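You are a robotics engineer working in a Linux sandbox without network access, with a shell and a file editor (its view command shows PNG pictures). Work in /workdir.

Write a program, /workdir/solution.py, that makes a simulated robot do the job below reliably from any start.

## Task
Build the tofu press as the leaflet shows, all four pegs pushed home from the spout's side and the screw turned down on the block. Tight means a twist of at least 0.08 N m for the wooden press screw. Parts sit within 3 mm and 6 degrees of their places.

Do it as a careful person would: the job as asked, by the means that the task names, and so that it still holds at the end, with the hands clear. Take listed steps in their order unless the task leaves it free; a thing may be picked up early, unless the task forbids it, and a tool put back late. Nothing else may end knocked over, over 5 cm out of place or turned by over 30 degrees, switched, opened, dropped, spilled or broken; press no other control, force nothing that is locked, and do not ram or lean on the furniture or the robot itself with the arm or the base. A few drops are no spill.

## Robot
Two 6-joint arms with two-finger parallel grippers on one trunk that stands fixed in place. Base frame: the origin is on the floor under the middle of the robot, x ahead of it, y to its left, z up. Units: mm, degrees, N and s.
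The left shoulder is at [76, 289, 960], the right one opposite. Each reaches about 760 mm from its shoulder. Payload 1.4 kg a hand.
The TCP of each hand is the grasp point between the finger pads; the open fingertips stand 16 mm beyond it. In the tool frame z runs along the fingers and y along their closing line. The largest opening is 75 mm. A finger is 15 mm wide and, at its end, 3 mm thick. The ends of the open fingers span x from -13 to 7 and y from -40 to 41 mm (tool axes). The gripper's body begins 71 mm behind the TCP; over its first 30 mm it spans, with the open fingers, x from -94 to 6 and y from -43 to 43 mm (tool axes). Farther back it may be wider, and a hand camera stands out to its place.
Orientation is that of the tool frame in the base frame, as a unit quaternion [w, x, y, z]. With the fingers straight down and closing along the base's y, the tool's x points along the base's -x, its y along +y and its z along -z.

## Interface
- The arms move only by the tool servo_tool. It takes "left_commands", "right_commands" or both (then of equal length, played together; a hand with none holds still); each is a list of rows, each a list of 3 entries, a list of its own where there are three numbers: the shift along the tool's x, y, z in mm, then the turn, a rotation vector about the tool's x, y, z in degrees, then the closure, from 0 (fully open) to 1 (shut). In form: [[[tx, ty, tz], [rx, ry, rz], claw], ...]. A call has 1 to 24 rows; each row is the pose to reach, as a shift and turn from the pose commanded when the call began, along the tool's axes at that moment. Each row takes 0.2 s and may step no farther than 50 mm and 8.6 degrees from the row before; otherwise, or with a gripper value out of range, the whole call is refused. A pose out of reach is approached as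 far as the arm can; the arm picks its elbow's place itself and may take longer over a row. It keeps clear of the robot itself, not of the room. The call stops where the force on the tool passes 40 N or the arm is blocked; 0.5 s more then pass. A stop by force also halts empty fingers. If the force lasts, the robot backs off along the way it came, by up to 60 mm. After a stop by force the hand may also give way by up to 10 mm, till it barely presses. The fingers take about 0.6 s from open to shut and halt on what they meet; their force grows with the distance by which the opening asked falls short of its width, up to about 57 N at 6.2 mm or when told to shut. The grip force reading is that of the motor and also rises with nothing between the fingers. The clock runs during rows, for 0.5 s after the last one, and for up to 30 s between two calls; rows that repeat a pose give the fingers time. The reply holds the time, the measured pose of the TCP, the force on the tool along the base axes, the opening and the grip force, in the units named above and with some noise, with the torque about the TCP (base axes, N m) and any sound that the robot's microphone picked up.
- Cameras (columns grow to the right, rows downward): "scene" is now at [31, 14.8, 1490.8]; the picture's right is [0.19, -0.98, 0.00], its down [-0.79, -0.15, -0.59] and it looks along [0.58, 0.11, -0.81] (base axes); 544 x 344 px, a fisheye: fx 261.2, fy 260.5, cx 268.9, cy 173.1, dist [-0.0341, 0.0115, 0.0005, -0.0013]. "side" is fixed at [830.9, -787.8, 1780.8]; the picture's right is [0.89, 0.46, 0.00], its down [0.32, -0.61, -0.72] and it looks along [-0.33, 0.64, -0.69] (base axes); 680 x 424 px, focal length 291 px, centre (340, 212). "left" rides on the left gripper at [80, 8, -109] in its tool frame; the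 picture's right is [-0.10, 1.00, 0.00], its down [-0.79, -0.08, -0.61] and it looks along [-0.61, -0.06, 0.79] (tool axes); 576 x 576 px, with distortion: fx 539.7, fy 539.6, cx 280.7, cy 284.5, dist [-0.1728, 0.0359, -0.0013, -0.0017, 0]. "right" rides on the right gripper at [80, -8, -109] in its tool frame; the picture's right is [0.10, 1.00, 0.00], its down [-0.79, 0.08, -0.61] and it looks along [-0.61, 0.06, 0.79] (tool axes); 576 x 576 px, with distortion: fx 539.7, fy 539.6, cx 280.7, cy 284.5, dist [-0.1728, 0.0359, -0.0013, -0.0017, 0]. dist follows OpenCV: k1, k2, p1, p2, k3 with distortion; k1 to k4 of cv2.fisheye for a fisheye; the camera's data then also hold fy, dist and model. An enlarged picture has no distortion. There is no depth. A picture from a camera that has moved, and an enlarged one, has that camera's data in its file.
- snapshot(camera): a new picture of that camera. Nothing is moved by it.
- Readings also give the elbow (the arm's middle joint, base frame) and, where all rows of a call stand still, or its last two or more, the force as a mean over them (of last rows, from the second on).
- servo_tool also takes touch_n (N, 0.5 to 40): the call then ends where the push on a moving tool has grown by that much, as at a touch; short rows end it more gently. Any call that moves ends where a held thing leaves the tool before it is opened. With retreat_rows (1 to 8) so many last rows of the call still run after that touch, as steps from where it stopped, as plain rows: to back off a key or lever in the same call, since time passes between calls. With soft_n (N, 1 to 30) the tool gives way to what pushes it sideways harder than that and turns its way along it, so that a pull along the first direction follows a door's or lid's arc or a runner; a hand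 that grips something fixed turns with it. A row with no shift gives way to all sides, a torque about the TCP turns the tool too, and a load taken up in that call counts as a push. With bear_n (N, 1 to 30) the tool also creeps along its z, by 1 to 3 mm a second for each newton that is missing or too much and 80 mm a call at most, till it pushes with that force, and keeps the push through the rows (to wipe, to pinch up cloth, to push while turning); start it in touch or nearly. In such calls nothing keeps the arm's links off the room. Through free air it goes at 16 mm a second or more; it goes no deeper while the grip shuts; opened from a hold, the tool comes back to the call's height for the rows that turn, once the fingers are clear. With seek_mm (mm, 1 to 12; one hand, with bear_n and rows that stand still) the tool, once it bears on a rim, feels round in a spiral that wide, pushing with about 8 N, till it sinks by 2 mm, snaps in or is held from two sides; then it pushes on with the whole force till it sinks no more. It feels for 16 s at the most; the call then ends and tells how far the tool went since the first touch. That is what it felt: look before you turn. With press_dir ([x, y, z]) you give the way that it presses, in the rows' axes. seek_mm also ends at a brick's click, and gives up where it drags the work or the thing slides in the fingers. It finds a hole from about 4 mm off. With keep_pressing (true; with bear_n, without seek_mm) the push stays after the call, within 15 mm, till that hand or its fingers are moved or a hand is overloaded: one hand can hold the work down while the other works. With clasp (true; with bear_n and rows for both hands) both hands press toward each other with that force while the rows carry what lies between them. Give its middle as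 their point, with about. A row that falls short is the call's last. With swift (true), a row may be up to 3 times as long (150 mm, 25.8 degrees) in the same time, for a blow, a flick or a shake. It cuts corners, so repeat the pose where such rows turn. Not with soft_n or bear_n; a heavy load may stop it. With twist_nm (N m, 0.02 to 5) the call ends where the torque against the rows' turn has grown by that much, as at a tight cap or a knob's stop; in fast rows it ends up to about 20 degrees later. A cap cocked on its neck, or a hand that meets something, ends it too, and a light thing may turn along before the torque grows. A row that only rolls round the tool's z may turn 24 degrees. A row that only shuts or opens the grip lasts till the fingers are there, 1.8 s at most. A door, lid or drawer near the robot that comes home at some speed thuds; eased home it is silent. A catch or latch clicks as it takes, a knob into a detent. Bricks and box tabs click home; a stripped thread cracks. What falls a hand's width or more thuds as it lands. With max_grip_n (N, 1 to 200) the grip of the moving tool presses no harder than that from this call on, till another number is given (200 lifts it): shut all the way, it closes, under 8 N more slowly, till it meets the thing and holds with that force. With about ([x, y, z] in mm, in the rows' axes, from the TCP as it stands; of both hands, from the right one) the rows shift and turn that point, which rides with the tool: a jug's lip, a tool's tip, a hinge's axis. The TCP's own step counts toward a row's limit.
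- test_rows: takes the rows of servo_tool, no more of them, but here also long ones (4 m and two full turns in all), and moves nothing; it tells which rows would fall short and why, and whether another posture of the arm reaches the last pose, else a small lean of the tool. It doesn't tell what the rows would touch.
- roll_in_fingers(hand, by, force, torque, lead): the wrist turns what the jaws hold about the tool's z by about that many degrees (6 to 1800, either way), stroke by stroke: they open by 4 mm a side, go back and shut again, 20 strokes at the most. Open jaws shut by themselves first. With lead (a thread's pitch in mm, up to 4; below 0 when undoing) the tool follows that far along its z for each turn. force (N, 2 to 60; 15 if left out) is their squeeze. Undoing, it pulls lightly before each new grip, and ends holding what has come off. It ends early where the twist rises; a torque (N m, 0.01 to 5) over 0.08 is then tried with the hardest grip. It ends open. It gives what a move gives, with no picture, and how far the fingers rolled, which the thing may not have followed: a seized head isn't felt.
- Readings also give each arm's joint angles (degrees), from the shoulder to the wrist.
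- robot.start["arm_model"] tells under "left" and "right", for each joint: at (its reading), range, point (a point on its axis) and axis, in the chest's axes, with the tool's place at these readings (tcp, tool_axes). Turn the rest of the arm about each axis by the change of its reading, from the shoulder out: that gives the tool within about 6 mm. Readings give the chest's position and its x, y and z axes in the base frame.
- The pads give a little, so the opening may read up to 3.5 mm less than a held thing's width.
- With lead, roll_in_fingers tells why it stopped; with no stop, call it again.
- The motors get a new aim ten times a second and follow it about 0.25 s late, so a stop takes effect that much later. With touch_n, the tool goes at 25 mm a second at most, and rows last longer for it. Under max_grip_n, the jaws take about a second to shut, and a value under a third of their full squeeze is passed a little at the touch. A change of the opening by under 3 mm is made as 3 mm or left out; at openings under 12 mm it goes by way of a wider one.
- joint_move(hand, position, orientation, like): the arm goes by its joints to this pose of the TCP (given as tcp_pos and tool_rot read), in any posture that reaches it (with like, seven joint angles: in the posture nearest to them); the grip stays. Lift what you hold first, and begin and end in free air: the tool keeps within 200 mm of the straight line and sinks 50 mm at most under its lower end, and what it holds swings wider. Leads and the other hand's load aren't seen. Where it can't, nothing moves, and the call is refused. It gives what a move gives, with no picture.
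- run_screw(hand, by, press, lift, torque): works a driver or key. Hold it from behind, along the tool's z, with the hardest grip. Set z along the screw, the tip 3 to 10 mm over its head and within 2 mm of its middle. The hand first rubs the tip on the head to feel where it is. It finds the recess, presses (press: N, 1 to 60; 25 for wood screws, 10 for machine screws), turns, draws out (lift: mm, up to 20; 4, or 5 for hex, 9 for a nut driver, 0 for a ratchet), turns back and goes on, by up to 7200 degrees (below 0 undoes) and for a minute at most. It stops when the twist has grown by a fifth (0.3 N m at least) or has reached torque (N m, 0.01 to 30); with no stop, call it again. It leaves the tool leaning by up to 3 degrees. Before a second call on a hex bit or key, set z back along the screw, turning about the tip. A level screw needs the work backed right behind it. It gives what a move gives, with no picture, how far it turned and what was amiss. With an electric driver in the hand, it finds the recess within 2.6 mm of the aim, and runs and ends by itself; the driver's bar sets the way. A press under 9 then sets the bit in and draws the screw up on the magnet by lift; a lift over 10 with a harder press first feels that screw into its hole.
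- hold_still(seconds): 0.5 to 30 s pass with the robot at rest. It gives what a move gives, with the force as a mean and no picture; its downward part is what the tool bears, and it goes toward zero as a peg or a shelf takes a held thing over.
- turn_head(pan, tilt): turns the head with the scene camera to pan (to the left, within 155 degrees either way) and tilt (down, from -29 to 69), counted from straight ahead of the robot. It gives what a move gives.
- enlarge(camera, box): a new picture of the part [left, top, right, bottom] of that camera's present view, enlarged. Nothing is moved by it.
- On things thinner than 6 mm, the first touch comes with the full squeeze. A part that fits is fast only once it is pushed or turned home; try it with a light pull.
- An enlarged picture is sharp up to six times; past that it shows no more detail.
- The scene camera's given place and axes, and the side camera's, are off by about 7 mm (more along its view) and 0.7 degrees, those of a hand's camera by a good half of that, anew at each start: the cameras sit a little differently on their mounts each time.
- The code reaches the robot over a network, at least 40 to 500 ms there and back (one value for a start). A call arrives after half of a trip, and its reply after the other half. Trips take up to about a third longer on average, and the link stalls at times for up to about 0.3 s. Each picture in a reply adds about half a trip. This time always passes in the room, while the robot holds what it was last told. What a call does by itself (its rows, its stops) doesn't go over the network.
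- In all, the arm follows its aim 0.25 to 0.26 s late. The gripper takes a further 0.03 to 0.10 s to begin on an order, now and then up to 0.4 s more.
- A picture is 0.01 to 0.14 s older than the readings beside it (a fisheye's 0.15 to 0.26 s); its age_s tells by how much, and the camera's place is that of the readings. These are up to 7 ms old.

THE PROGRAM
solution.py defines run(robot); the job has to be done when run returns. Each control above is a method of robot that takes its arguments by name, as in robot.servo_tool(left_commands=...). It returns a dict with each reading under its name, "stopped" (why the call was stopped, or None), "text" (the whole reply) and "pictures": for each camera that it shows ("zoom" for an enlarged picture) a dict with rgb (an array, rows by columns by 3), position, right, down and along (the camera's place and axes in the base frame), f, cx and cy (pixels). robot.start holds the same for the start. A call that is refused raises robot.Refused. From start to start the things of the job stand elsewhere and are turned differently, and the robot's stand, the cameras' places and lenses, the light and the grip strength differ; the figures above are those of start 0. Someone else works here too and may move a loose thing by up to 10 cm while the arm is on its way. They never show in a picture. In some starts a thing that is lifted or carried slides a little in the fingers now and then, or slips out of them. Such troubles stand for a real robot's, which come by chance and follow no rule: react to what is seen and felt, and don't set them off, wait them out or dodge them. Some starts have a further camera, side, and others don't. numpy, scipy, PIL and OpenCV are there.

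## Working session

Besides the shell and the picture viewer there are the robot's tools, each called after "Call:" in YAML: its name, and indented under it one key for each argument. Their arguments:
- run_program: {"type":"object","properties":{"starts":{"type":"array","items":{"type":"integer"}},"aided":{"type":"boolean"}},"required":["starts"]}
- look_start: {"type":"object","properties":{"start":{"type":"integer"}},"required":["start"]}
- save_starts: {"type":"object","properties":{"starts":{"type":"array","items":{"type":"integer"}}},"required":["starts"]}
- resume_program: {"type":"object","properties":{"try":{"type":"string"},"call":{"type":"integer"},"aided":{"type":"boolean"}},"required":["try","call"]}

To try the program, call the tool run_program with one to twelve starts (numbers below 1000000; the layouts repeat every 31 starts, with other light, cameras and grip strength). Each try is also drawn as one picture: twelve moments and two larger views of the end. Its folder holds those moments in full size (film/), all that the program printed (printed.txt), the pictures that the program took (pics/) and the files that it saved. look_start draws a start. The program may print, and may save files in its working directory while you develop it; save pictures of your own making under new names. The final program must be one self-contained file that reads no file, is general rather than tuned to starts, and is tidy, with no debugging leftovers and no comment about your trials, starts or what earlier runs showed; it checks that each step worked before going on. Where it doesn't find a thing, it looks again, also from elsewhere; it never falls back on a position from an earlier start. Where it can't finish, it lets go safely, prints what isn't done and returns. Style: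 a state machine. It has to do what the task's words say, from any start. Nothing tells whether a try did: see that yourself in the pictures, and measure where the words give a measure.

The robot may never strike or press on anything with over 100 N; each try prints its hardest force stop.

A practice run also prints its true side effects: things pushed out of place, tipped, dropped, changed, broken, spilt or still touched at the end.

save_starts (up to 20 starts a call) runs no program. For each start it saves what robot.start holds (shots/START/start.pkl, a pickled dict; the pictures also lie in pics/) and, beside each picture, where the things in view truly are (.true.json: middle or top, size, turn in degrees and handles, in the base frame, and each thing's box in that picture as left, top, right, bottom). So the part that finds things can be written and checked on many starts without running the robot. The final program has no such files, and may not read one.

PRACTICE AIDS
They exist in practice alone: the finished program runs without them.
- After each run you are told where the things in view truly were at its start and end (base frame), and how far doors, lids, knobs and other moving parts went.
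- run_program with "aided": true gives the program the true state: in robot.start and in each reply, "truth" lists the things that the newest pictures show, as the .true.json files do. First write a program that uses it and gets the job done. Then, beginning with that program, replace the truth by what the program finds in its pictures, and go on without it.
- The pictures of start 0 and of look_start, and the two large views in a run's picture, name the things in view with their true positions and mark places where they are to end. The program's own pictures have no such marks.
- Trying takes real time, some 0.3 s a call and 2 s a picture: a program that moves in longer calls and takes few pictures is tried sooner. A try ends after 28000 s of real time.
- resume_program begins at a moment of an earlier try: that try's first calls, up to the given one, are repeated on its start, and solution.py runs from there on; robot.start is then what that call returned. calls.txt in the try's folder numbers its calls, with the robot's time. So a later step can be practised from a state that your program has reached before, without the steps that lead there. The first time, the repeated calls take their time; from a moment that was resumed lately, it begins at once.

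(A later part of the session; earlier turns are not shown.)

Call:
run_program:
  starts: [1,3,4,6,8,9]
  aided: true

```text
start 1: the program crashed; ended at 143 s after 91 calls; force stops 0; side effects: none; picture: runs/007_start1/film.png
truly, at the start (base frame, mm): tofu press base middle [538.0, -38.0, 771.0], turned -91.0 degrees; long side board middle [613.0, 288.0, 781.0], turned -88.0 degrees; long side board middle [558.0, 286.0, 781.0], turned -88.0 degrees; short end board middle [501.0, 329.0, 777.0], turned -88.0 degrees; short end board middle [446.0, 327.0, 777.0], turned -88.0 degrees; slatted drain grate middle [357.0, -336.0, 755.0], turned -88.0 degrees; press lid middle [460.0, -332.0, 776.0], turned -88.0 degrees; round pressure block middle [479.0, 186.0, 760.0], turned -167.0 degrees; press upright middle [605.0, -328.0, 757.0], turned 2.0 degrees; press upright middle [543.0, -331.0, 757.0], turned 2.0 degrees; cross beam middle [475.0, -463.0, 758.0], turned 2.0 degrees; locking peg middle [364.0, 380.0, 755.0], turned -88.0 degrees; locking peg middle [366.0, 336.0, 755.0], turned -88.0 degrees; locking peg middle [368.0, 292.0, 755.0], turned -88.0 degrees; locking peg middle [370.0, 248.0, 755.0], turned -88.0 degrees; wooden press screw middle [337.0, -92.0, 749.0], turned -141.0 degrees
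truly, at the end (base frame, mm): tofu press base middle [538.0, -38.0, 771.0], turned -91.0 degrees; long side board middle [613.0, 288.0, 781.0], turned -88.0 degrees; long side board middle [558.0, 286.0, 781.0], turned -88.0 degrees; short end board middle [501.0, 329.0, 777.0], turned -88.0 degrees; short end board middle [446.0, 327.0, 777.0], turned -88.0 degrees; slatted drain grate middle [357.0, -336.0, 755.0], turned -88.0 degrees; press lid middle [460.0, -332.0, 776.0], turned -88.0 degrees; round pressure block middle [479.0, 186.0, 760.0], turned -167.0 degrees; press upright middle [605.0, -328.0, 757.0], turned 2.0 degrees; press upright middle [543.0, -331.0, 757.0], turned 2.0 degrees; cross beam middle [475.0, -463.0, 758.0], turned 2.0 degrees; locking peg middle [364.0, 380.0, 755.0], turned -88.0 degrees; locking peg middle [366.0, 336.0, 755.0], turned -88.0 degrees; locking peg middle [368.0, 292.0, 755.0], turned -88.0 degrees; locking peg middle [370.0, 248.0, 755.0], turned -88.0 degrees; wooden press screw middle [337.0, -92.0, 749.0], turned -141.0 degrees
Traceback (most recent call last):
  File "solution.py", line 863, in run
    a.send([a.solve(frame((250,-500*a.side,1000),D))[0]])
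    ~~~~~~^^^^^^^^^^^^^^^^^^^^^^^^^^^^^^^^^^^^^^^^^^^^^^^
  File "solution.py", line 825, in send
    reply = self.world.servo(**{self.name + "_commands": self.rows(chunk)}, **options)
  File "solution.py", line 835, in servo
    r=s.robot.servo_tool(**kw)
Refused: row 1 steps farther than a row can; nothing moved

start 3: the program crashed; ended at 288 s after 180 calls; force stops 0; side effects: none; picture: runs/007_start3/film.png
truly, at the start (base frame, mm): tofu press base middle [570.0, 10.0, 771.0], turned -90.0 degrees; long side board middle [670.0, 325.0, 781.0], turned -90.0 degrees; long side board middle [615.0, 325.0, 781.0], turned -90.0 degrees; short end board middle [560.0, 370.0, 777.0], turned -90.0 degrees; short end board middle [505.0, 370.0, 777.0], turned -90.0 degrees; slatted drain grate middle [392.0, -112.0, 748.0], turned -176.0 degrees; press lid middle [508.0, -276.0, 776.0], turned -93.0 degrees; round pressure block middle [408.0, 4.0, 753.0], turned 51.0 degrees; press upright middle [653.0, -286.0, 757.0], turned -3.0 degrees; press upright middle [591.0, -283.0, 757.0], turned -3.0 degrees; cross beam middle [510.0, -408.0, 758.0], turned -3.0 degrees; locking peg middle [425.0, 427.0, 755.0], turned -90.0 degrees; locking peg middle [425.0, 383.0, 755.0], turned -90.0 degrees; locking peg middle [425.0, 339.0, 755.0], turned -90.0 degrees; locking peg middle [425.0, 295.0, 755.0], turned -90.0 degrees; wooden press screw middle [397.0, 104.0, 749.0], turned -113.0 degrees
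truly, at the end (base frame, mm): tofu press base middle [631.0, 3.0, 771.0], turned -91.0 degrees; long side board middle [670.0, 325.0, 781.0], turned -90.0 degrees; long side board middle [615.0, 325.0, 781.0], turned -90.0 degrees; short end board middle [560.0, 370.0, 777.0], turned -90.0 degrees; short end board middle [505.0, 370.0, 777.0], turned -90.0 degrees; slatted drain grate middle [392.0, -112.0, 748.0], turned -176.0 degrees; press lid middle [508.0, -276.0, 776.0], turned -93.0 degrees; round pressure block middle [408.0, 4.0, 753.0], turned 51.0 degrees; press upright middle [653.0, -286.0, 757.0], turned -3.0 degrees; press upright middle [591.0, -283.0, 757.0], turned -3.0 degrees; cross beam middle [510.0, -408.0, 758.0], turned -3.0 degrees; locking peg middle [425.0, 427.0, 755.0], turned -90.0 degrees; locking peg middle [425.0, 383.0, 755.0], turned -90.0 degrees; locking peg middle [425.0, 339.0, 755.0], turned -90.0 degrees; locking peg middle [425.0, 295.0, 755.0], turned -90.0 degrees; wooden press screw middle [397.0, 104.0, 749.0], turned -113.0 degrees
Traceback (most recent call last):
  File "solution.py", line 863, in run
    a.send([a.solve(frame((250,-500*a.side,1000),D))[0]])
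    ~~~~~~^^^^^^^^^^^^^^^^^^^^^^^^^^^^^^^^^^^^^^^^^^^^^^^
  File "solution.py", line 825, in send
    reply = self.world.servo(**{self.name + "_commands": self.rows(chunk)}, **options)
  File "solution.py", line 835, in servo
    r=s.robot.servo_tool(**kw)
Refused: row 1 steps farther than a row can; nothing moved

start 4: the program crashed; ended at 285 s after 180 calls; force stops 0; side effects: none; picture: runs/007_start4/film.png
truly, at the start (base frame, mm): tofu press base middle [594.0, 14.0, 771.0], turned -93.0 degrees; long side board middle [661.0, 338.0, 781.0], turned -90.0 degrees; long side board middle [606.0, 338.0, 781.0], turned -90.0 degrees; short end board middle [552.0, 384.0, 777.0], turned -90.0 degrees; short end board middle [497.0, 384.0, 777.0], turned -90.0 degrees; slatted drain grate middle [384.0, -101.0, 748.0], turned -109.0 degrees; press lid middle [512.0, -277.0, 776.0], turned -94.0 degrees; round pressure block middle [419.0, 153.0, 753.0], turned 17.0 degrees; press upright middle [656.0, -289.0, 757.0], turned -4.0 degrees; press upright middle [594.0, -285.0, 757.0], turned -4.0 degrees; cross beam middle [512.0, -409.0, 758.0], turned -4.0 degrees; locking peg middle [417.0, 441.0, 755.0], turned -90.0 degrees; locking peg middle [417.0, 397.0, 755.0], turned -90.0 degrees; locking peg middle [417.0, 353.0, 755.0], turned -90.0 degrees; locking peg middle [416.0, 309.0, 755.0], turned -90.0 degrees; wooden press screw middle [423.0, 68.0, 749.0], turned 87.0 degrees
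truly, at the end (base frame, mm): tofu press base middle [594.0, 14.0, 771.0], turned -93.0 degrees; long side board middle [661.0, 338.0, 781.0], turned -90.0 degrees; long side board middle [606.0, 338.0, 781.0], turned -90.0 degrees; short end board middle [552.0, 384.0, 777.0], turned -90.0 degrees; short end board middle [497.0, 384.0, 777.0], turned -90.0 degrees; slatted drain grate middle [384.0, -101.0, 748.0], turned -109.0 degrees; press lid middle [512.0, -277.0, 776.0], turned -94.0 degrees; round pressure block middle [419.0, 153.0, 753.0], turned 17.0 degrees; press upright middle [656.0, -289.0, 757.0], turned -4.0 degrees; press upright middle [594.0, -285.0, 757.0], turned -4.0 degrees; cross beam middle [512.0, -409.0, 758.0], turned -4.0 degrees; locking peg middle [417.0, 441.0, 755.0], turned -90.0 degrees; locking peg middle [417.0, 397.0, 755.0], turned -90.0 degrees; locking peg middle [417.0, 353.0, 755.0], turned -90.0 degrees; locking peg middle [416.0, 309.0, 755.0], turned -90.0 degrees; wooden press screw middle [423.0, 68.0, 749.0], turned 87.0 degrees
Traceback (most recent call last):
  File "solution.py", line 863, in run
    a.send([a.solve(frame((250,-500*a.side,1000),D))[0]])
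    ~~~~~~^^^^^^^^^^^^^^^^^^^^^^^^^^^^^^^^^^^^^^^^^^^^^^^
  File "solution.py", line 825, in send
    reply = self.world.servo(**{self.name + "_commands": self.rows(chunk)}, **options)
  File "solution.py", line 835, in servo
    r=s.robot.servo_tool(**kw)
Refused: row 1 steps farther than a row can; nothing moved

start 6: the program crashed; ended at 145 s after 91 calls; force stops 0; side effects: none; picture: runs/007_start6/film.png
truly, at the start (base frame, mm): tofu press base middle [469.0, -140.0, 771.0], turned -90.0 degrees; long side board middle [570.0, 175.0, 781.0], turned -90.0 degrees; long side board middle [515.0, 175.0, 781.0], turned -90.0 degrees; short end board middle [460.0, 220.0, 777.0], turned -90.0 degrees; short end board middle [405.0, 220.0, 777.0], turned -90.0 degrees; slatted drain grate middle [288.0, -226.0, 748.0], turned -178.0 degrees; press lid middle [415.0, -421.0, 776.0], turned -87.0 degrees; round pressure block middle [430.0, 92.0, 760.0], turned -90.0 degrees; press upright middle [560.0, -415.0, 757.0], turned 3.0 degrees; press upright middle [498.0, -418.0, 757.0], turned 3.0 degrees; cross beam middle [433.0, -552.0, 758.0], turned 3.0 degrees; locking peg middle [325.0, 277.0, 755.0], turned -90.0 degrees; locking peg middle [325.0, 233.0, 755.0], turned -90.0 degrees; locking peg middle [325.0, 189.0, 755.0], turned -90.0 degrees; locking peg middle [325.0, 145.0, 755.0], turned -90.0 degrees; wooden press screw middle [476.0, 380.0, 749.0], turned -38.0 degrees
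truly, at the end (base frame, mm): tofu press base middle [469.0, -140.0, 771.0], turned -90.0 degrees; long side board middle [570.0, 175.0, 781.0], turned -90.0 degrees; long side board middle [515.0, 175.0, 781.0], turned -90.0 degrees; short end board middle [460.0, 220.0, 777.0], turned -90.0 degrees; short end board middle [405.0, 220.0, 777.0], turned -90.0 degrees; slatted drain grate middle [288.0, -226.0, 748.0], turned -178.0 degrees; press lid middle [415.0, -421.0, 776.0], turned -87.0 degrees; round pressure block middle [430.0, 92.0, 760.0], turned -90.0 degrees; press upright middle [560.0, -415.0, 757.0], turned 3.0 degrees; press upright middle [498.0, -418.0, 757.0], turned 3.0 degrees; cross beam middle [433.0, -552.0, 758.0], turned 3.0 degrees; locking peg middle [325.0, 277.0, 755.0], turned -90.0 degrees; locking peg middle [325.0, 233.0, 755.0], turned -90.0 degrees; locking peg middle [325.0, 189.0, 755.0], turned -90.0 degrees; locking peg middle [325.0, 145.0, 755.0], turned -90.0 degrees; wooden press screw middle [476.0, 380.0, 749.0], turned -38.0 degrees
Traceback (most recent call last):
  File "solution.py", line 863, in run
    a.send([a.solve(frame((250,-500*a.side,1000),D))[0]])
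    ~~~~~~^^^^^^^^^^^^^^^^^^^^^^^^^^^^^^^^^^^^^^^^^^^^^^^
  File "solution.py", line 825, in send
    reply = self.world.servo(**{self.name + "_commands": self.rows(chunk)}, **options)
  File "solution.py", line 835, in servo
    r=s.robot.servo_tool(**kw)
Refused: row 1 steps farther than a row can; nothing moved

start 8: the program crashed; ended at 258 s after 180 calls; force stops 0; side effects: none; picture: runs/007_start8/film.png
truly, at the start (base frame, mm): tofu press base middle [575.0, 59.0, 771.0], turned -90.0 degrees; long side board middle [663.0, 373.0, 781.0], turned -91.0 degrees; long side board middle [608.0, 374.0, 781.0], turned -91.0 degrees; short end board middle [553.0, 419.0, 777.0], turned -91.0 degrees; short end board middle [498.0, 420.0, 777.0], turned -91.0 degrees; slatted drain grate middle [415.0, -232.0, 755.0], turned 85.0 degrees; press lid middle [511.0, -232.0, 776.0], turned -94.0 degrees; round pressure block middle [370.0, 170.0, 753.0], turned 18.0 degrees; press upright middle [656.0, -243.0, 757.0], turned -4.0 degrees; press upright middle [594.0, -239.0, 757.0], turned -4.0 degrees; cross beam middle [513.0, -364.0, 758.0], turned -4.0 degrees; locking peg middle [419.0, 478.0, 755.0], turned -91.0 degrees; locking peg middle [419.0, 434.0, 755.0], turned -91.0 degrees; locking peg middle [418.0, 390.0, 755.0], turned -91.0 degrees; locking peg middle [418.0, 346.0, 755.0], turned -91.0 degrees; wooden press screw middle [384.0, 52.0, 749.0], turned 57.0 degrees
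truly, at the end (base frame, mm): tofu press base middle [575.0, 59.0, 771.0], turned -90.0 degrees; long side board middle [663.0, 373.0, 781.0], turned -91.0 degrees; long side board middle [608.0, 374.0, 781.0], turned -91.0 degrees; short end board middle [553.0, 419.0, 777.0], turned -91.0 degrees; short end board middle [498.0, 420.0, 777.0], turned -91.0 degrees; slatted drain grate middle [415.0, -232.0, 755.0], turned 85.0 degrees; press lid middle [511.0, -232.0, 776.0], turned -94.0 degrees; round pressure block middle [370.0, 170.0, 753.0], turned 18.0 degrees; press upright middle [656.0, -243.0, 757.0], turned -4.0 degrees; press upright middle [594.0, -239.0, 757.0], turned -4.0 degrees; cross beam middle [513.0, -364.0, 758.0], turned -4.0 degrees; locking peg middle [419.0, 478.0, 755.0], turned -91.0 degrees; locking peg middle [419.0, 434.0, 755.0], turned -91.0 degrees; locking peg middle [418.0, 390.0, 755.0], turned -91.0 degrees; locking peg middle [418.0, 346.0, 755.0], turned -91.0 degrees; wooden press screw middle [384.0, 52.0, 749.0], turned 57.0 degrees
Traceback (most recent call last):
  File "solution.py", line 863, in run
    a.send([a.solve(frame((250,-500*a.side,1000),D))[0]])
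    ~~~~~~^^^^^^^^^^^^^^^^^^^^^^^^^^^^^^^^^^^^^^^^^^^^^^^
  File "solution.py", line 825, in send
    reply = self.world.servo(**{self.name + "_commands": self.rows(chunk)}, **options)
  File "solution.py", line 835, in servo
    r=s.robot.servo_tool(**kw)
Refused: row 1 steps farther than a row can; nothing moved

start 9: the program crashed; ended at 126 s after 91 calls; force stops 0; side effects: none; picture: runs/007_start9/film.png
truly, at the start (base frame, mm): tofu press base middle [563.0, -50.0, 771.0], turned -90.0 degrees; long side board middle [657.0, 273.0, 781.0], turned -90.0 degrees; long side board middle [602.0, 273.0, 781.0], turned -90.0 degrees; short end board middle [547.0, 318.0, 777.0], turned -90.0 degrees; short end board middle [492.0, 318.0, 777.0], turned -90.0 degrees; slatted drain grate middle [412.0, -340.0, 755.0], turned -86.0 degrees; press lid middle [514.0, -333.0, 776.0], turned -86.0 degrees; round pressure block middle [527.0, 179.0, 760.0], turned 10.0 degrees; press upright middle [659.0, -326.0, 757.0], turned 4.0 degrees; press upright middle [597.0, -330.0, 757.0], turned 4.0 degrees; cross beam middle [533.0, -464.0, 758.0], turned 4.0 degrees; locking peg middle [412.0, 375.0, 755.0], turned -90.0 degrees; locking peg middle [412.0, 331.0, 755.0], turned -90.0 degrees; locking peg middle [412.0, 287.0, 755.0], turned -90.0 degrees; locking peg middle [412.0, 243.0, 755.0], turned -90.0 degrees; wooden press screw middle [394.0, 68.0, 749.0], turned -1.0 degrees
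truly, at the end (base frame, mm): tofu press base middle [563.0, -50.0, 771.0], turned -90.0 degrees; long side board middle [657.0, 273.0, 781.0], turned -90.0 degrees; long side board middle [602.0, 273.0, 781.0], turned -90.0 degrees; short end board middle [547.0, 318.0, 777.0], turned -90.0 degrees; short end board middle [492.0, 318.0, 777.0], turned -90.0 degrees; slatted drain grate middle [412.0, -340.0, 755.0], turned -86.0 degrees; press lid middle [514.0, -333.0, 776.0], turned -86.0 degrees; round pressure block middle [527.0, 179.0, 760.0], turned 10.0 degrees; press upright middle [659.0, -326.0, 757.0], turned 4.0 degrees; press upright middle [597.0, -330.0, 757.0], turned 4.0 degrees; cross beam middle [533.0, -464.0, 758.0], turned 4.0 degrees; locking peg middle [412.0, 375.0, 755.0], turned -90.0 degrees; locking peg middle [412.0, 331.0, 755.0], turned -90.0 degrees; locking peg middle [412.0, 287.0, 755.0], turned -90.0 degrees; locking peg middle [412.0, 243.0, 755.0], turned -90.0 degrees; wooden press screw middle [394.0, 68.0, 749.0], turned -1.0 degrees
Traceback (most recent call last):
  File "solution.py", line 863, in run
    a.send([a.solve(frame((250,-500*a.side,1000),D))[0]])
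    ~~~~~~^^^^^^^^^^^^^^^^^^^^^^^^^^^^^^^^^^^^^^^^^^^^^^^
  File "solution.py", line 825, in send
    reply = self.world.servo(**{self.name + "_commands": self.rows(chunk)}, **options)
  File "solution.py", line 835, in servo
    r=s.robot.servo_tool(**kw)
Refused: row 1 steps farther than a row can; nothing moved
```

```bash
cd /workdir && ls -la . src runs && cat src/10_geometry.py
```

```text
.:
total 46888
drwxr-xr-x  7 agent agent     4096 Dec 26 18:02 .
drwxr-xr-x 22 root  root      4096 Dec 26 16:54 ..
-rw-r--r--  1 agent agent      734 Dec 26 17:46 a1.py
-rw-r--r--  1 agent agent      524 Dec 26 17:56 a2.py
-rw-r--r--  1 agent agent     2759 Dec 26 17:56 a3.py
-rw-r--r--  1 agent agent     1624 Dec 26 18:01 a4.py
-rw-r--r--  1 agent agent     1341 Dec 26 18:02 a5.py
-rw-r--r--  1 agent agent     3578 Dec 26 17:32 bp.py
-rwxr-xr-x  1 agent agent       53 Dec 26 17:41 build.sh
-rw-r--r--  1 agent agent     1667 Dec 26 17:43 dbg.py
-rw-r--r--  1 agent agent 47782849 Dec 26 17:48 fing.pkl
-rw-r--r--  1 agent agent      994 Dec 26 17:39 fv.py
-rw-r--r--  1 agent agent      870 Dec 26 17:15 kin0.py
-rw-r--r--  1 agent agent      998 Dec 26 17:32 lg.py
-rw-r--r--  1 agent agent      442 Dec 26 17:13 mont.py
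-rw-r--r--  1 agent agent     2149 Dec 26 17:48 mounts.pkl
-rw-r--r--  1 agent agent     1272 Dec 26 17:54 o1.txt
-rw-r--r--  1 agent agent     1277 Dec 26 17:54 o2.txt
-rw-r--r--  1 agent agent      690 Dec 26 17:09 ov.py
drwxr-xr-x  2 agent agent     4096 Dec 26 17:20 pics
-rw-r--r--  1 agent agent      124 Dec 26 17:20 pk2png.py
-rw-r--r--  1 agent agent    39500 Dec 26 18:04 prog.py
drwxr-xr-x 25 agent agent     4096 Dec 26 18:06 runs
drwxr-xr-x 22 agent agent     4096 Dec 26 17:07 shots
-rw-r--r--  1 agent agent    41310 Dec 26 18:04 solution.py
drwxr-xr-x  2 agent agent     4096 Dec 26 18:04 src
drwxr-xr-x  3 agent agent     4096 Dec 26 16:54 start0
-rw-r--r--  1 agent agent      645 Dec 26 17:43 t1.py
-rw-r--r--  1 agent agent     1156 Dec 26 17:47 t2.py
-rw-r--r--  1 agent agent     3739 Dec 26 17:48 t3.py
-rw-r--r--  1 agent agent     2740 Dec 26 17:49 t4.py
-rw-r--r--  1 agent agent      524 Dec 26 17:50 t5.py
-rw-r--r--  1 agent agent     5192 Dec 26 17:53 t6.py
-rw-r--r--  1 agent agent      326 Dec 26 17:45 v1.py
-rw-r--r--  1 agent agent      736 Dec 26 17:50 v2.py
-rw-r--r--  1 agent agent     3106 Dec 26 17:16 xl.py

runs:
total 100
drwxr-xr-x 25 agent agent 4096 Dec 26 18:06 .
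drwxr-xr-x  7 agent agent 4096 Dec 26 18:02 ..
drwxr-xr-x  4 agent agent 4096 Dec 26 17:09 002_start0
drwxr-xr-x  4 agent agent 4096 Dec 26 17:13 003_start0
drwxr-xr-x  4 agent agent 4096 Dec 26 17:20 004_start0
drwxr-xr-x  4 agent agent 4096 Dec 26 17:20 004_start4
drwxr-xr-x  4 agent agent 4096 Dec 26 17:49 005_start1
drwxr-xr-x  4 agent agent 4096 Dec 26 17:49 005_start10
drwxr-xr-x  4 agent agent 4096 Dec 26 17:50 005_start11
drwxr-xr-x  4 agent agent 4096 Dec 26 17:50 005_start13
drwxr-xr-x  4 agent agent 4096 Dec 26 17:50 005_start15
drwxr-xr-x  4 agent agent 4096 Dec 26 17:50 005_start16
drwxr-xr-x  4 agent agent 4096 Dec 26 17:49 005_start3
drwxr-xr-x  4 agent agent 4096 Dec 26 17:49 005_start4
drwxr-xr-x  4 agent agent 4096 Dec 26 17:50 005_start6
drwxr-xr-x  4 agent agent 4096 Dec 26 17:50 005_start7
drwxr-xr-x  4 agent agent 4096 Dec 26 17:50 005_start8
drwxr-xr-x  4 agent agent 4096 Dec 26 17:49 005_start9
drwxr-xr-x  4 agent agent 4096 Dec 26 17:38 006_start13
drwxr-xr-x  4 agent agent 4096 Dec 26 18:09 007_start1
drwxr-xr-x  4 agent agent 4096 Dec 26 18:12 007_start3
drwxr-xr-x  4 agent agent 4096 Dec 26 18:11 007_start4
drwxr-xr-x  4 agent agent 4096 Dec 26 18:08 007_start6
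drwxr-xr-x  4 agent agent 4096 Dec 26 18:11 007_start8
drwxr-xr-x  4 agent agent 4096 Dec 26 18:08 007_start9

src:
total 92
drwxr-xr-x 2 agent agent  4096 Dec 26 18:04 .
drwxr-xr-x 7 agent agent  4096 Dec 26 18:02 ..
-rw-r--r-- 1 agent agent  9742 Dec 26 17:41 10_geometry.py
-rw-r--r-- 1 agent agent  4102 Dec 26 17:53 20_parts.py
-rw-r--r-- 1 agent agent 16246 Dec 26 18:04 30_belief.py
-rw-r--r-- 1 agent agent  9410 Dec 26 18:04 40_arm.py
-rw-r--r-- 1 agent agent  1017 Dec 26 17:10 e1.py
-rw-r--r-- 1 agent agent  3060 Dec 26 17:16 e2.py
-rw-r--r-- 1 agent agent  3791 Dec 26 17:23 e3.py
-rw-r--r-- 1 agent agent  2181 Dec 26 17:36 e4.py
-rw-r--r-- 1 agent agent  1810 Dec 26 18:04 e5.py
-rw-r--r-- 1 agent agent  1322 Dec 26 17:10 x_base.py
-rw-r--r-- 1 agent agent  1784 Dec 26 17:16 x_kin.py
-rw-r--r-- 1 agent agent   798 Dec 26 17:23 x_log.py
-rw-r--r-- 1 agent agent  1115 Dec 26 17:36 x_y.py
import itertools

import cv2
import numpy as np
from scipy.spatial.transform import Rotation

cv2.setNumThreads(1)
EYE = np.eye(3)
EX, EY, EZ = EYE


# ---------------------------------------------------------------- rigid motions

def vec(*values):
    return np.array(values, float)


def unit(v):
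    return v / np.maximum(np.linalg.norm(v, axis=-1, keepdims=True), 1e-9)


def turn(v):
    """Rotation matrix of a rotation vector in degrees."""
    return cv2.Rodrigues(np.radians(np.asarray(v, float)))[0]


def turn_of(R):
    """Rotation vector, in degrees, of a rotation matrix."""
    return np.degrees(Rotation.from_matrix(R[..., :3, :3]).as_rotvec())


def frame(p=(0, 0, 0), R=EYE):
    T = np.eye(4)
    T[:3, :3], T[:3, 3] = R, p
    return T


def inverse(T):
    return frame(-T[:3, :3].T @ T[:3, 3], T[:3, :3].T)


def carry(T, points):
    return points @ T[:3, :3].T + T[:3, 3]


def shifted(T, v):
    return frame(T[:3, 3] + v, T[:3, :3])


def turned(T, v, pivot=None):
    pivot = T[:3, 3] if pivot is None else pivot
    R = turn(v)
    return frame(pivot + R @ (T[:3, 3] - pivot), R @ T[:3, :3])


def gap(a, b):
    """Shift and turn that lead from pose a to pose b."""
    return b[:3, 3] - a[:3, 3], turn_of(b[:3, :3] @ a[:3, :3].T)


def between(a, b, share):
    shift, rot = gap(a, b)
    return shifted(turned(a, rot * share), shift * share)


def skew(v):
    return np.array([[0, -v[2], v[1]], [v[2], 0, -v[0]], [-v[1], v[0], 0.0]])


def heading(v):
    return np.degrees(np.arctan2(v[1], v[0]))


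def length(v):
    return float(np.linalg.norm(v))


# ---------------------------------------------------------------- shapes

def box(x, y, z):
    """Corners of a box; a single number stands for a span about zero."""
    return np.array([(-s, s) if np.isscalar(s) else sorted(s) for s in (x, y, z)], float).T


class Shape:
    """Boxes less cut-out boxes, with round rods and the rims of drilled holes.

    A rod is (axis, start point, length, radius at the start, radius at the end);
    a rim is (axis, centre, radius, sign of the face's normal).
    """
    STEP = 1.5

    def __init__(self, tint, add=(), cut=(), rods=(), rims=(), rounding=0.0):
        self.tint, self.rods, self.rounding = tint, rods, rounding
        self.boxes = np.zeros((0, 2, 3))
        rows = self._carve(np.array(add), np.array(cut).reshape(-1, 2, 3)) if add else []
        for axis, centre, radius, sign in rims:
            rows.append(self._circle(axis, centre, radius, sign, -1))
        self.hull = list(self.boxes)
        for axis, start, size, r0, r1 in rods:
            end = start + EYE[axis] * size
            for point, radius, sign in ((start, r0, -1), (end, r1, 1)):
                if not any(a == axis and length(s + EYE[a] * n * (sign < 0) - point) < 0.1
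                           and abs((q1 if sign < 0 else q0) - radius) < 0.1 for a, s, n, q0, q1 in rods):
                    rows.append(self._circle(axis, point, radius, sign, 1))
            side = (1 - EYE[axis]) * max(r0, r1)
            self.hull.append(np.array([start - side, end + side]))
        self.hull = np.array(self.hull)
        self.lo, self.hi = self.hull[:, 0].min(0), self.hull[:, 1].max(0)
        self.corners = np.array(list(itertools.product(*zip(self.lo, self.hi))))
        self.edges = np.vstack(rows)

    @staticmethod
    def _rows(points, tangent, first, second, convex):
        """Edge samples: point, tangent, both faces' normals, convexity, running number."""
        rows = np.zeros((len(points), 14))
        rows[:, 0:3], rows[:, 3:6], rows[:, 6:9], rows[:, 9:12] = points, tangent, first, second
        rows[:, 12], rows[:, 13] = convex, np.arange(len(points))
        return rows

    def _circle(self, axis, centre, radius, sign, outward):
        angle = np.linspace(0, 2 * np.pi, int(2 * np.pi * radius / self.STEP), endpoint=False)[:, None]
        radial = np.cos(angle) * EYE[(axis + 1) % 3] + np.sin(angle) * EYE[(axis + 2) % 3]
        return self._rows(centre + radius * radial, np.cross(EYE[axis], radial), sign * EYE[axis], outward * radial, 1)

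    def _carve(self, add, cut):
        grid = [np.unique(np.concatenate([add[:, :, a].ravel(), cut[:, :, a].ravel()])) for a in range(3)]
        middles = np.stack(np.meshgrid(*[(g[1:] + g[:-1]) / 2 for g in grid], indexing="ij"), -1)[..., None, :]
        full = (((middles > add[:, 0]) & (middles < add[:, 1])).all(-1).any(-1)
                & ~((middles > cut[:, 0]) & (middles < cut[:, 1])).all(-1).any(-1))
        todo, boxes = full.copy(), []
        while todo.any():
            lo = np.argwhere(todo)[0]
            hi = lo + 1
            for a in (1, 0, 2):
                for end, step in ((hi, 1), (lo, -1)):
                    while 0 <= end[a] + step <= full.shape[a]:
                        end[a] += step
                        if not full[tuple(map(slice, lo, hi))].all():
                            end[a] -= step
                            break
            todo[tuple(map(slice, lo, hi))] = False
            boxes.append([[grid[a][end[a]] for a in range(3)] for end in (lo, hi)])
        self.boxes = np.array(boxes)
        rows, padded = [], np.pad(full, 1)
        for a in range(3):
            b, c = (a + 1) % 3, (a + 2) % 3
            cells = padded.transpose(a, b, c)[1:-1]
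            for j, k in itertools.product(range(len(grid[b])), range(len(grid[c]))):
                around = cells[:, j:j + 2, k:k + 2].reshape(-1, 4)
                for code, run in itertools.groupby(range(len(around)), lambda i: tuple(around[i])):
                    run = list(run)
                    if sum(code) not in (1, 3):
                        continue
                    convex = sum(code) == 1
                    odd, sign = code.index(convex), -1 if convex else 1
                    along = np.arange(grid[a][run[0]] + 1 + self.rounding,
                                      grid[a][run[-1] + 1] - 0.99 - self.rounding, self.STEP)
                    points = along[:, None] * EYE[a] + grid[b][j] * EYE[b] + grid[c][k] * EYE[c]
                    rows.append(self._rows(points, EYE[a], sign * (odd // 2 * 2 - 1) * EYE[b],
                                           sign * (odd % 2 * 2 - 1) * EYE[c], convex))
        return rows

    def outline(self, eye):
        """Edge samples that face an eye given in the shape's frame; column 12 then marks outline edges."""
        rows = self.edges
        sight = unit(eye - rows[:, :3])
        first, second = (sight * rows[:, 6:9]).sum(1), (sight * rows[:, 9:12]).sum(1)
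        convex = rows[:, 12] > 0
        crease = np.minimum(first, second) > 0.06
        keep = np.where(convex, np.maximum(first, second) > 0.06, crease)
        if self.rounding:
            keep &= ~crease
        rows = rows[keep]
        rows[:, 12] = ~crease[keep]
        parts = [rows]
        for axis, start, size, r0, r1 in self.rods:
            away = (eye - start) * (1 - EYE[axis])
            if length(away) < 1.5 * max(r0, r1):
                continue
            share = np.arange(0.75, size, self.STEP)[:, None] / size
            cosine = (r0 + r1) / 2 / length(away)
            for sign in (-1, 1):
                normal = unit(away) * cosine + sign * np.sqrt(1 - cosine ** 2) * np.cross(EYE[axis], unit(away))
                points = start + share * size * EYE[axis] + (r0 + share * (r1 - r0)) * normal
                parts.append(self._rows(points, unit(size * EYE[axis] + (r1 - r0) * normal), normal, normal, 1))
        return np.vstack(parts)

    def hides(self, eye, points):
        """Which of the points this shape hides from the eye, all in the shape's frame."""
        rays = (points - eye).astype(np.float32)
        rays[np.abs(rays) < 1e-6] = 1e-6
        hidden = np.zeros(len(points), bool)
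        near = np.flatnonzero(pierced(np.array([[self.lo, self.hi]]) - eye, rays))
        rays = rays[near]
        if len(self.boxes):
            hidden[near] = pierced(self.boxes - eye, rays)
        for axis, start, size, r0, r1 in self.rods:
            flat, offset = rays * (1 - EYE[axis]), (eye - start) * (1 - EYE[axis])
            a, b = (flat * flat).sum(1), flat @ offset
            root = b * b - a * (offset @ offset - (min(r0, r1) - 0.2) ** 2)
            spread = np.sqrt(np.maximum(root, 0))
            ends = (start[axis] + vec(0, size)[:, None] - eye[axis]) / rays[:, axis]
            enter, leave = np.maximum((-b - spread) / a, ends.min(0)), np.minimum((-b + spread) / a, ends.max(0))
            hidden[near] |= (root > 0) & (enter < leave) & (enter < 1) & (leave > 0)
        return hidden

    def distance(self, points):
        """Distance of points from the shape's solid, below zero inside."""
        best = np.full(len(points), np.inf)
        for lo, hi in self.boxes:
            best = np.minimum(best, outside(np.maximum(lo - points, points - hi)))
        for axis, start, size, r0, r1 in self.rods:
            offset = points - start
            radial = np.linalg.norm(offset * (1 - EYE[axis]), axis=1) - max(r0, r1)
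            best = np.minimum(best, outside(np.c_[radial, np.maximum(-offset[:, axis], offset[:, axis] - size)]))
        return best


def outside(excess):
    return np.sqrt((np.maximum(excess, 0) ** 2).sum(1)) + np.minimum(excess.max(1), 0)


def pierced(boxes, rays):
    """Which rays from the origin meet one of the boxes before their end."""
    enter, leave = np.float32(0), np.float32(1)
    for a in range(3):
        slope = 1 / rays[:, a, None]
        t0, t1 = slope * boxes[:, 0, a].astype(np.float32), slope * boxes[:, 1, a].astype(np.float32)
        enter, leave = np.maximum(enter, np.minimum(t0, t1)), np.minimum(leave, np.maximum(t0, t1))
    return (enter < leave).any(1)
```

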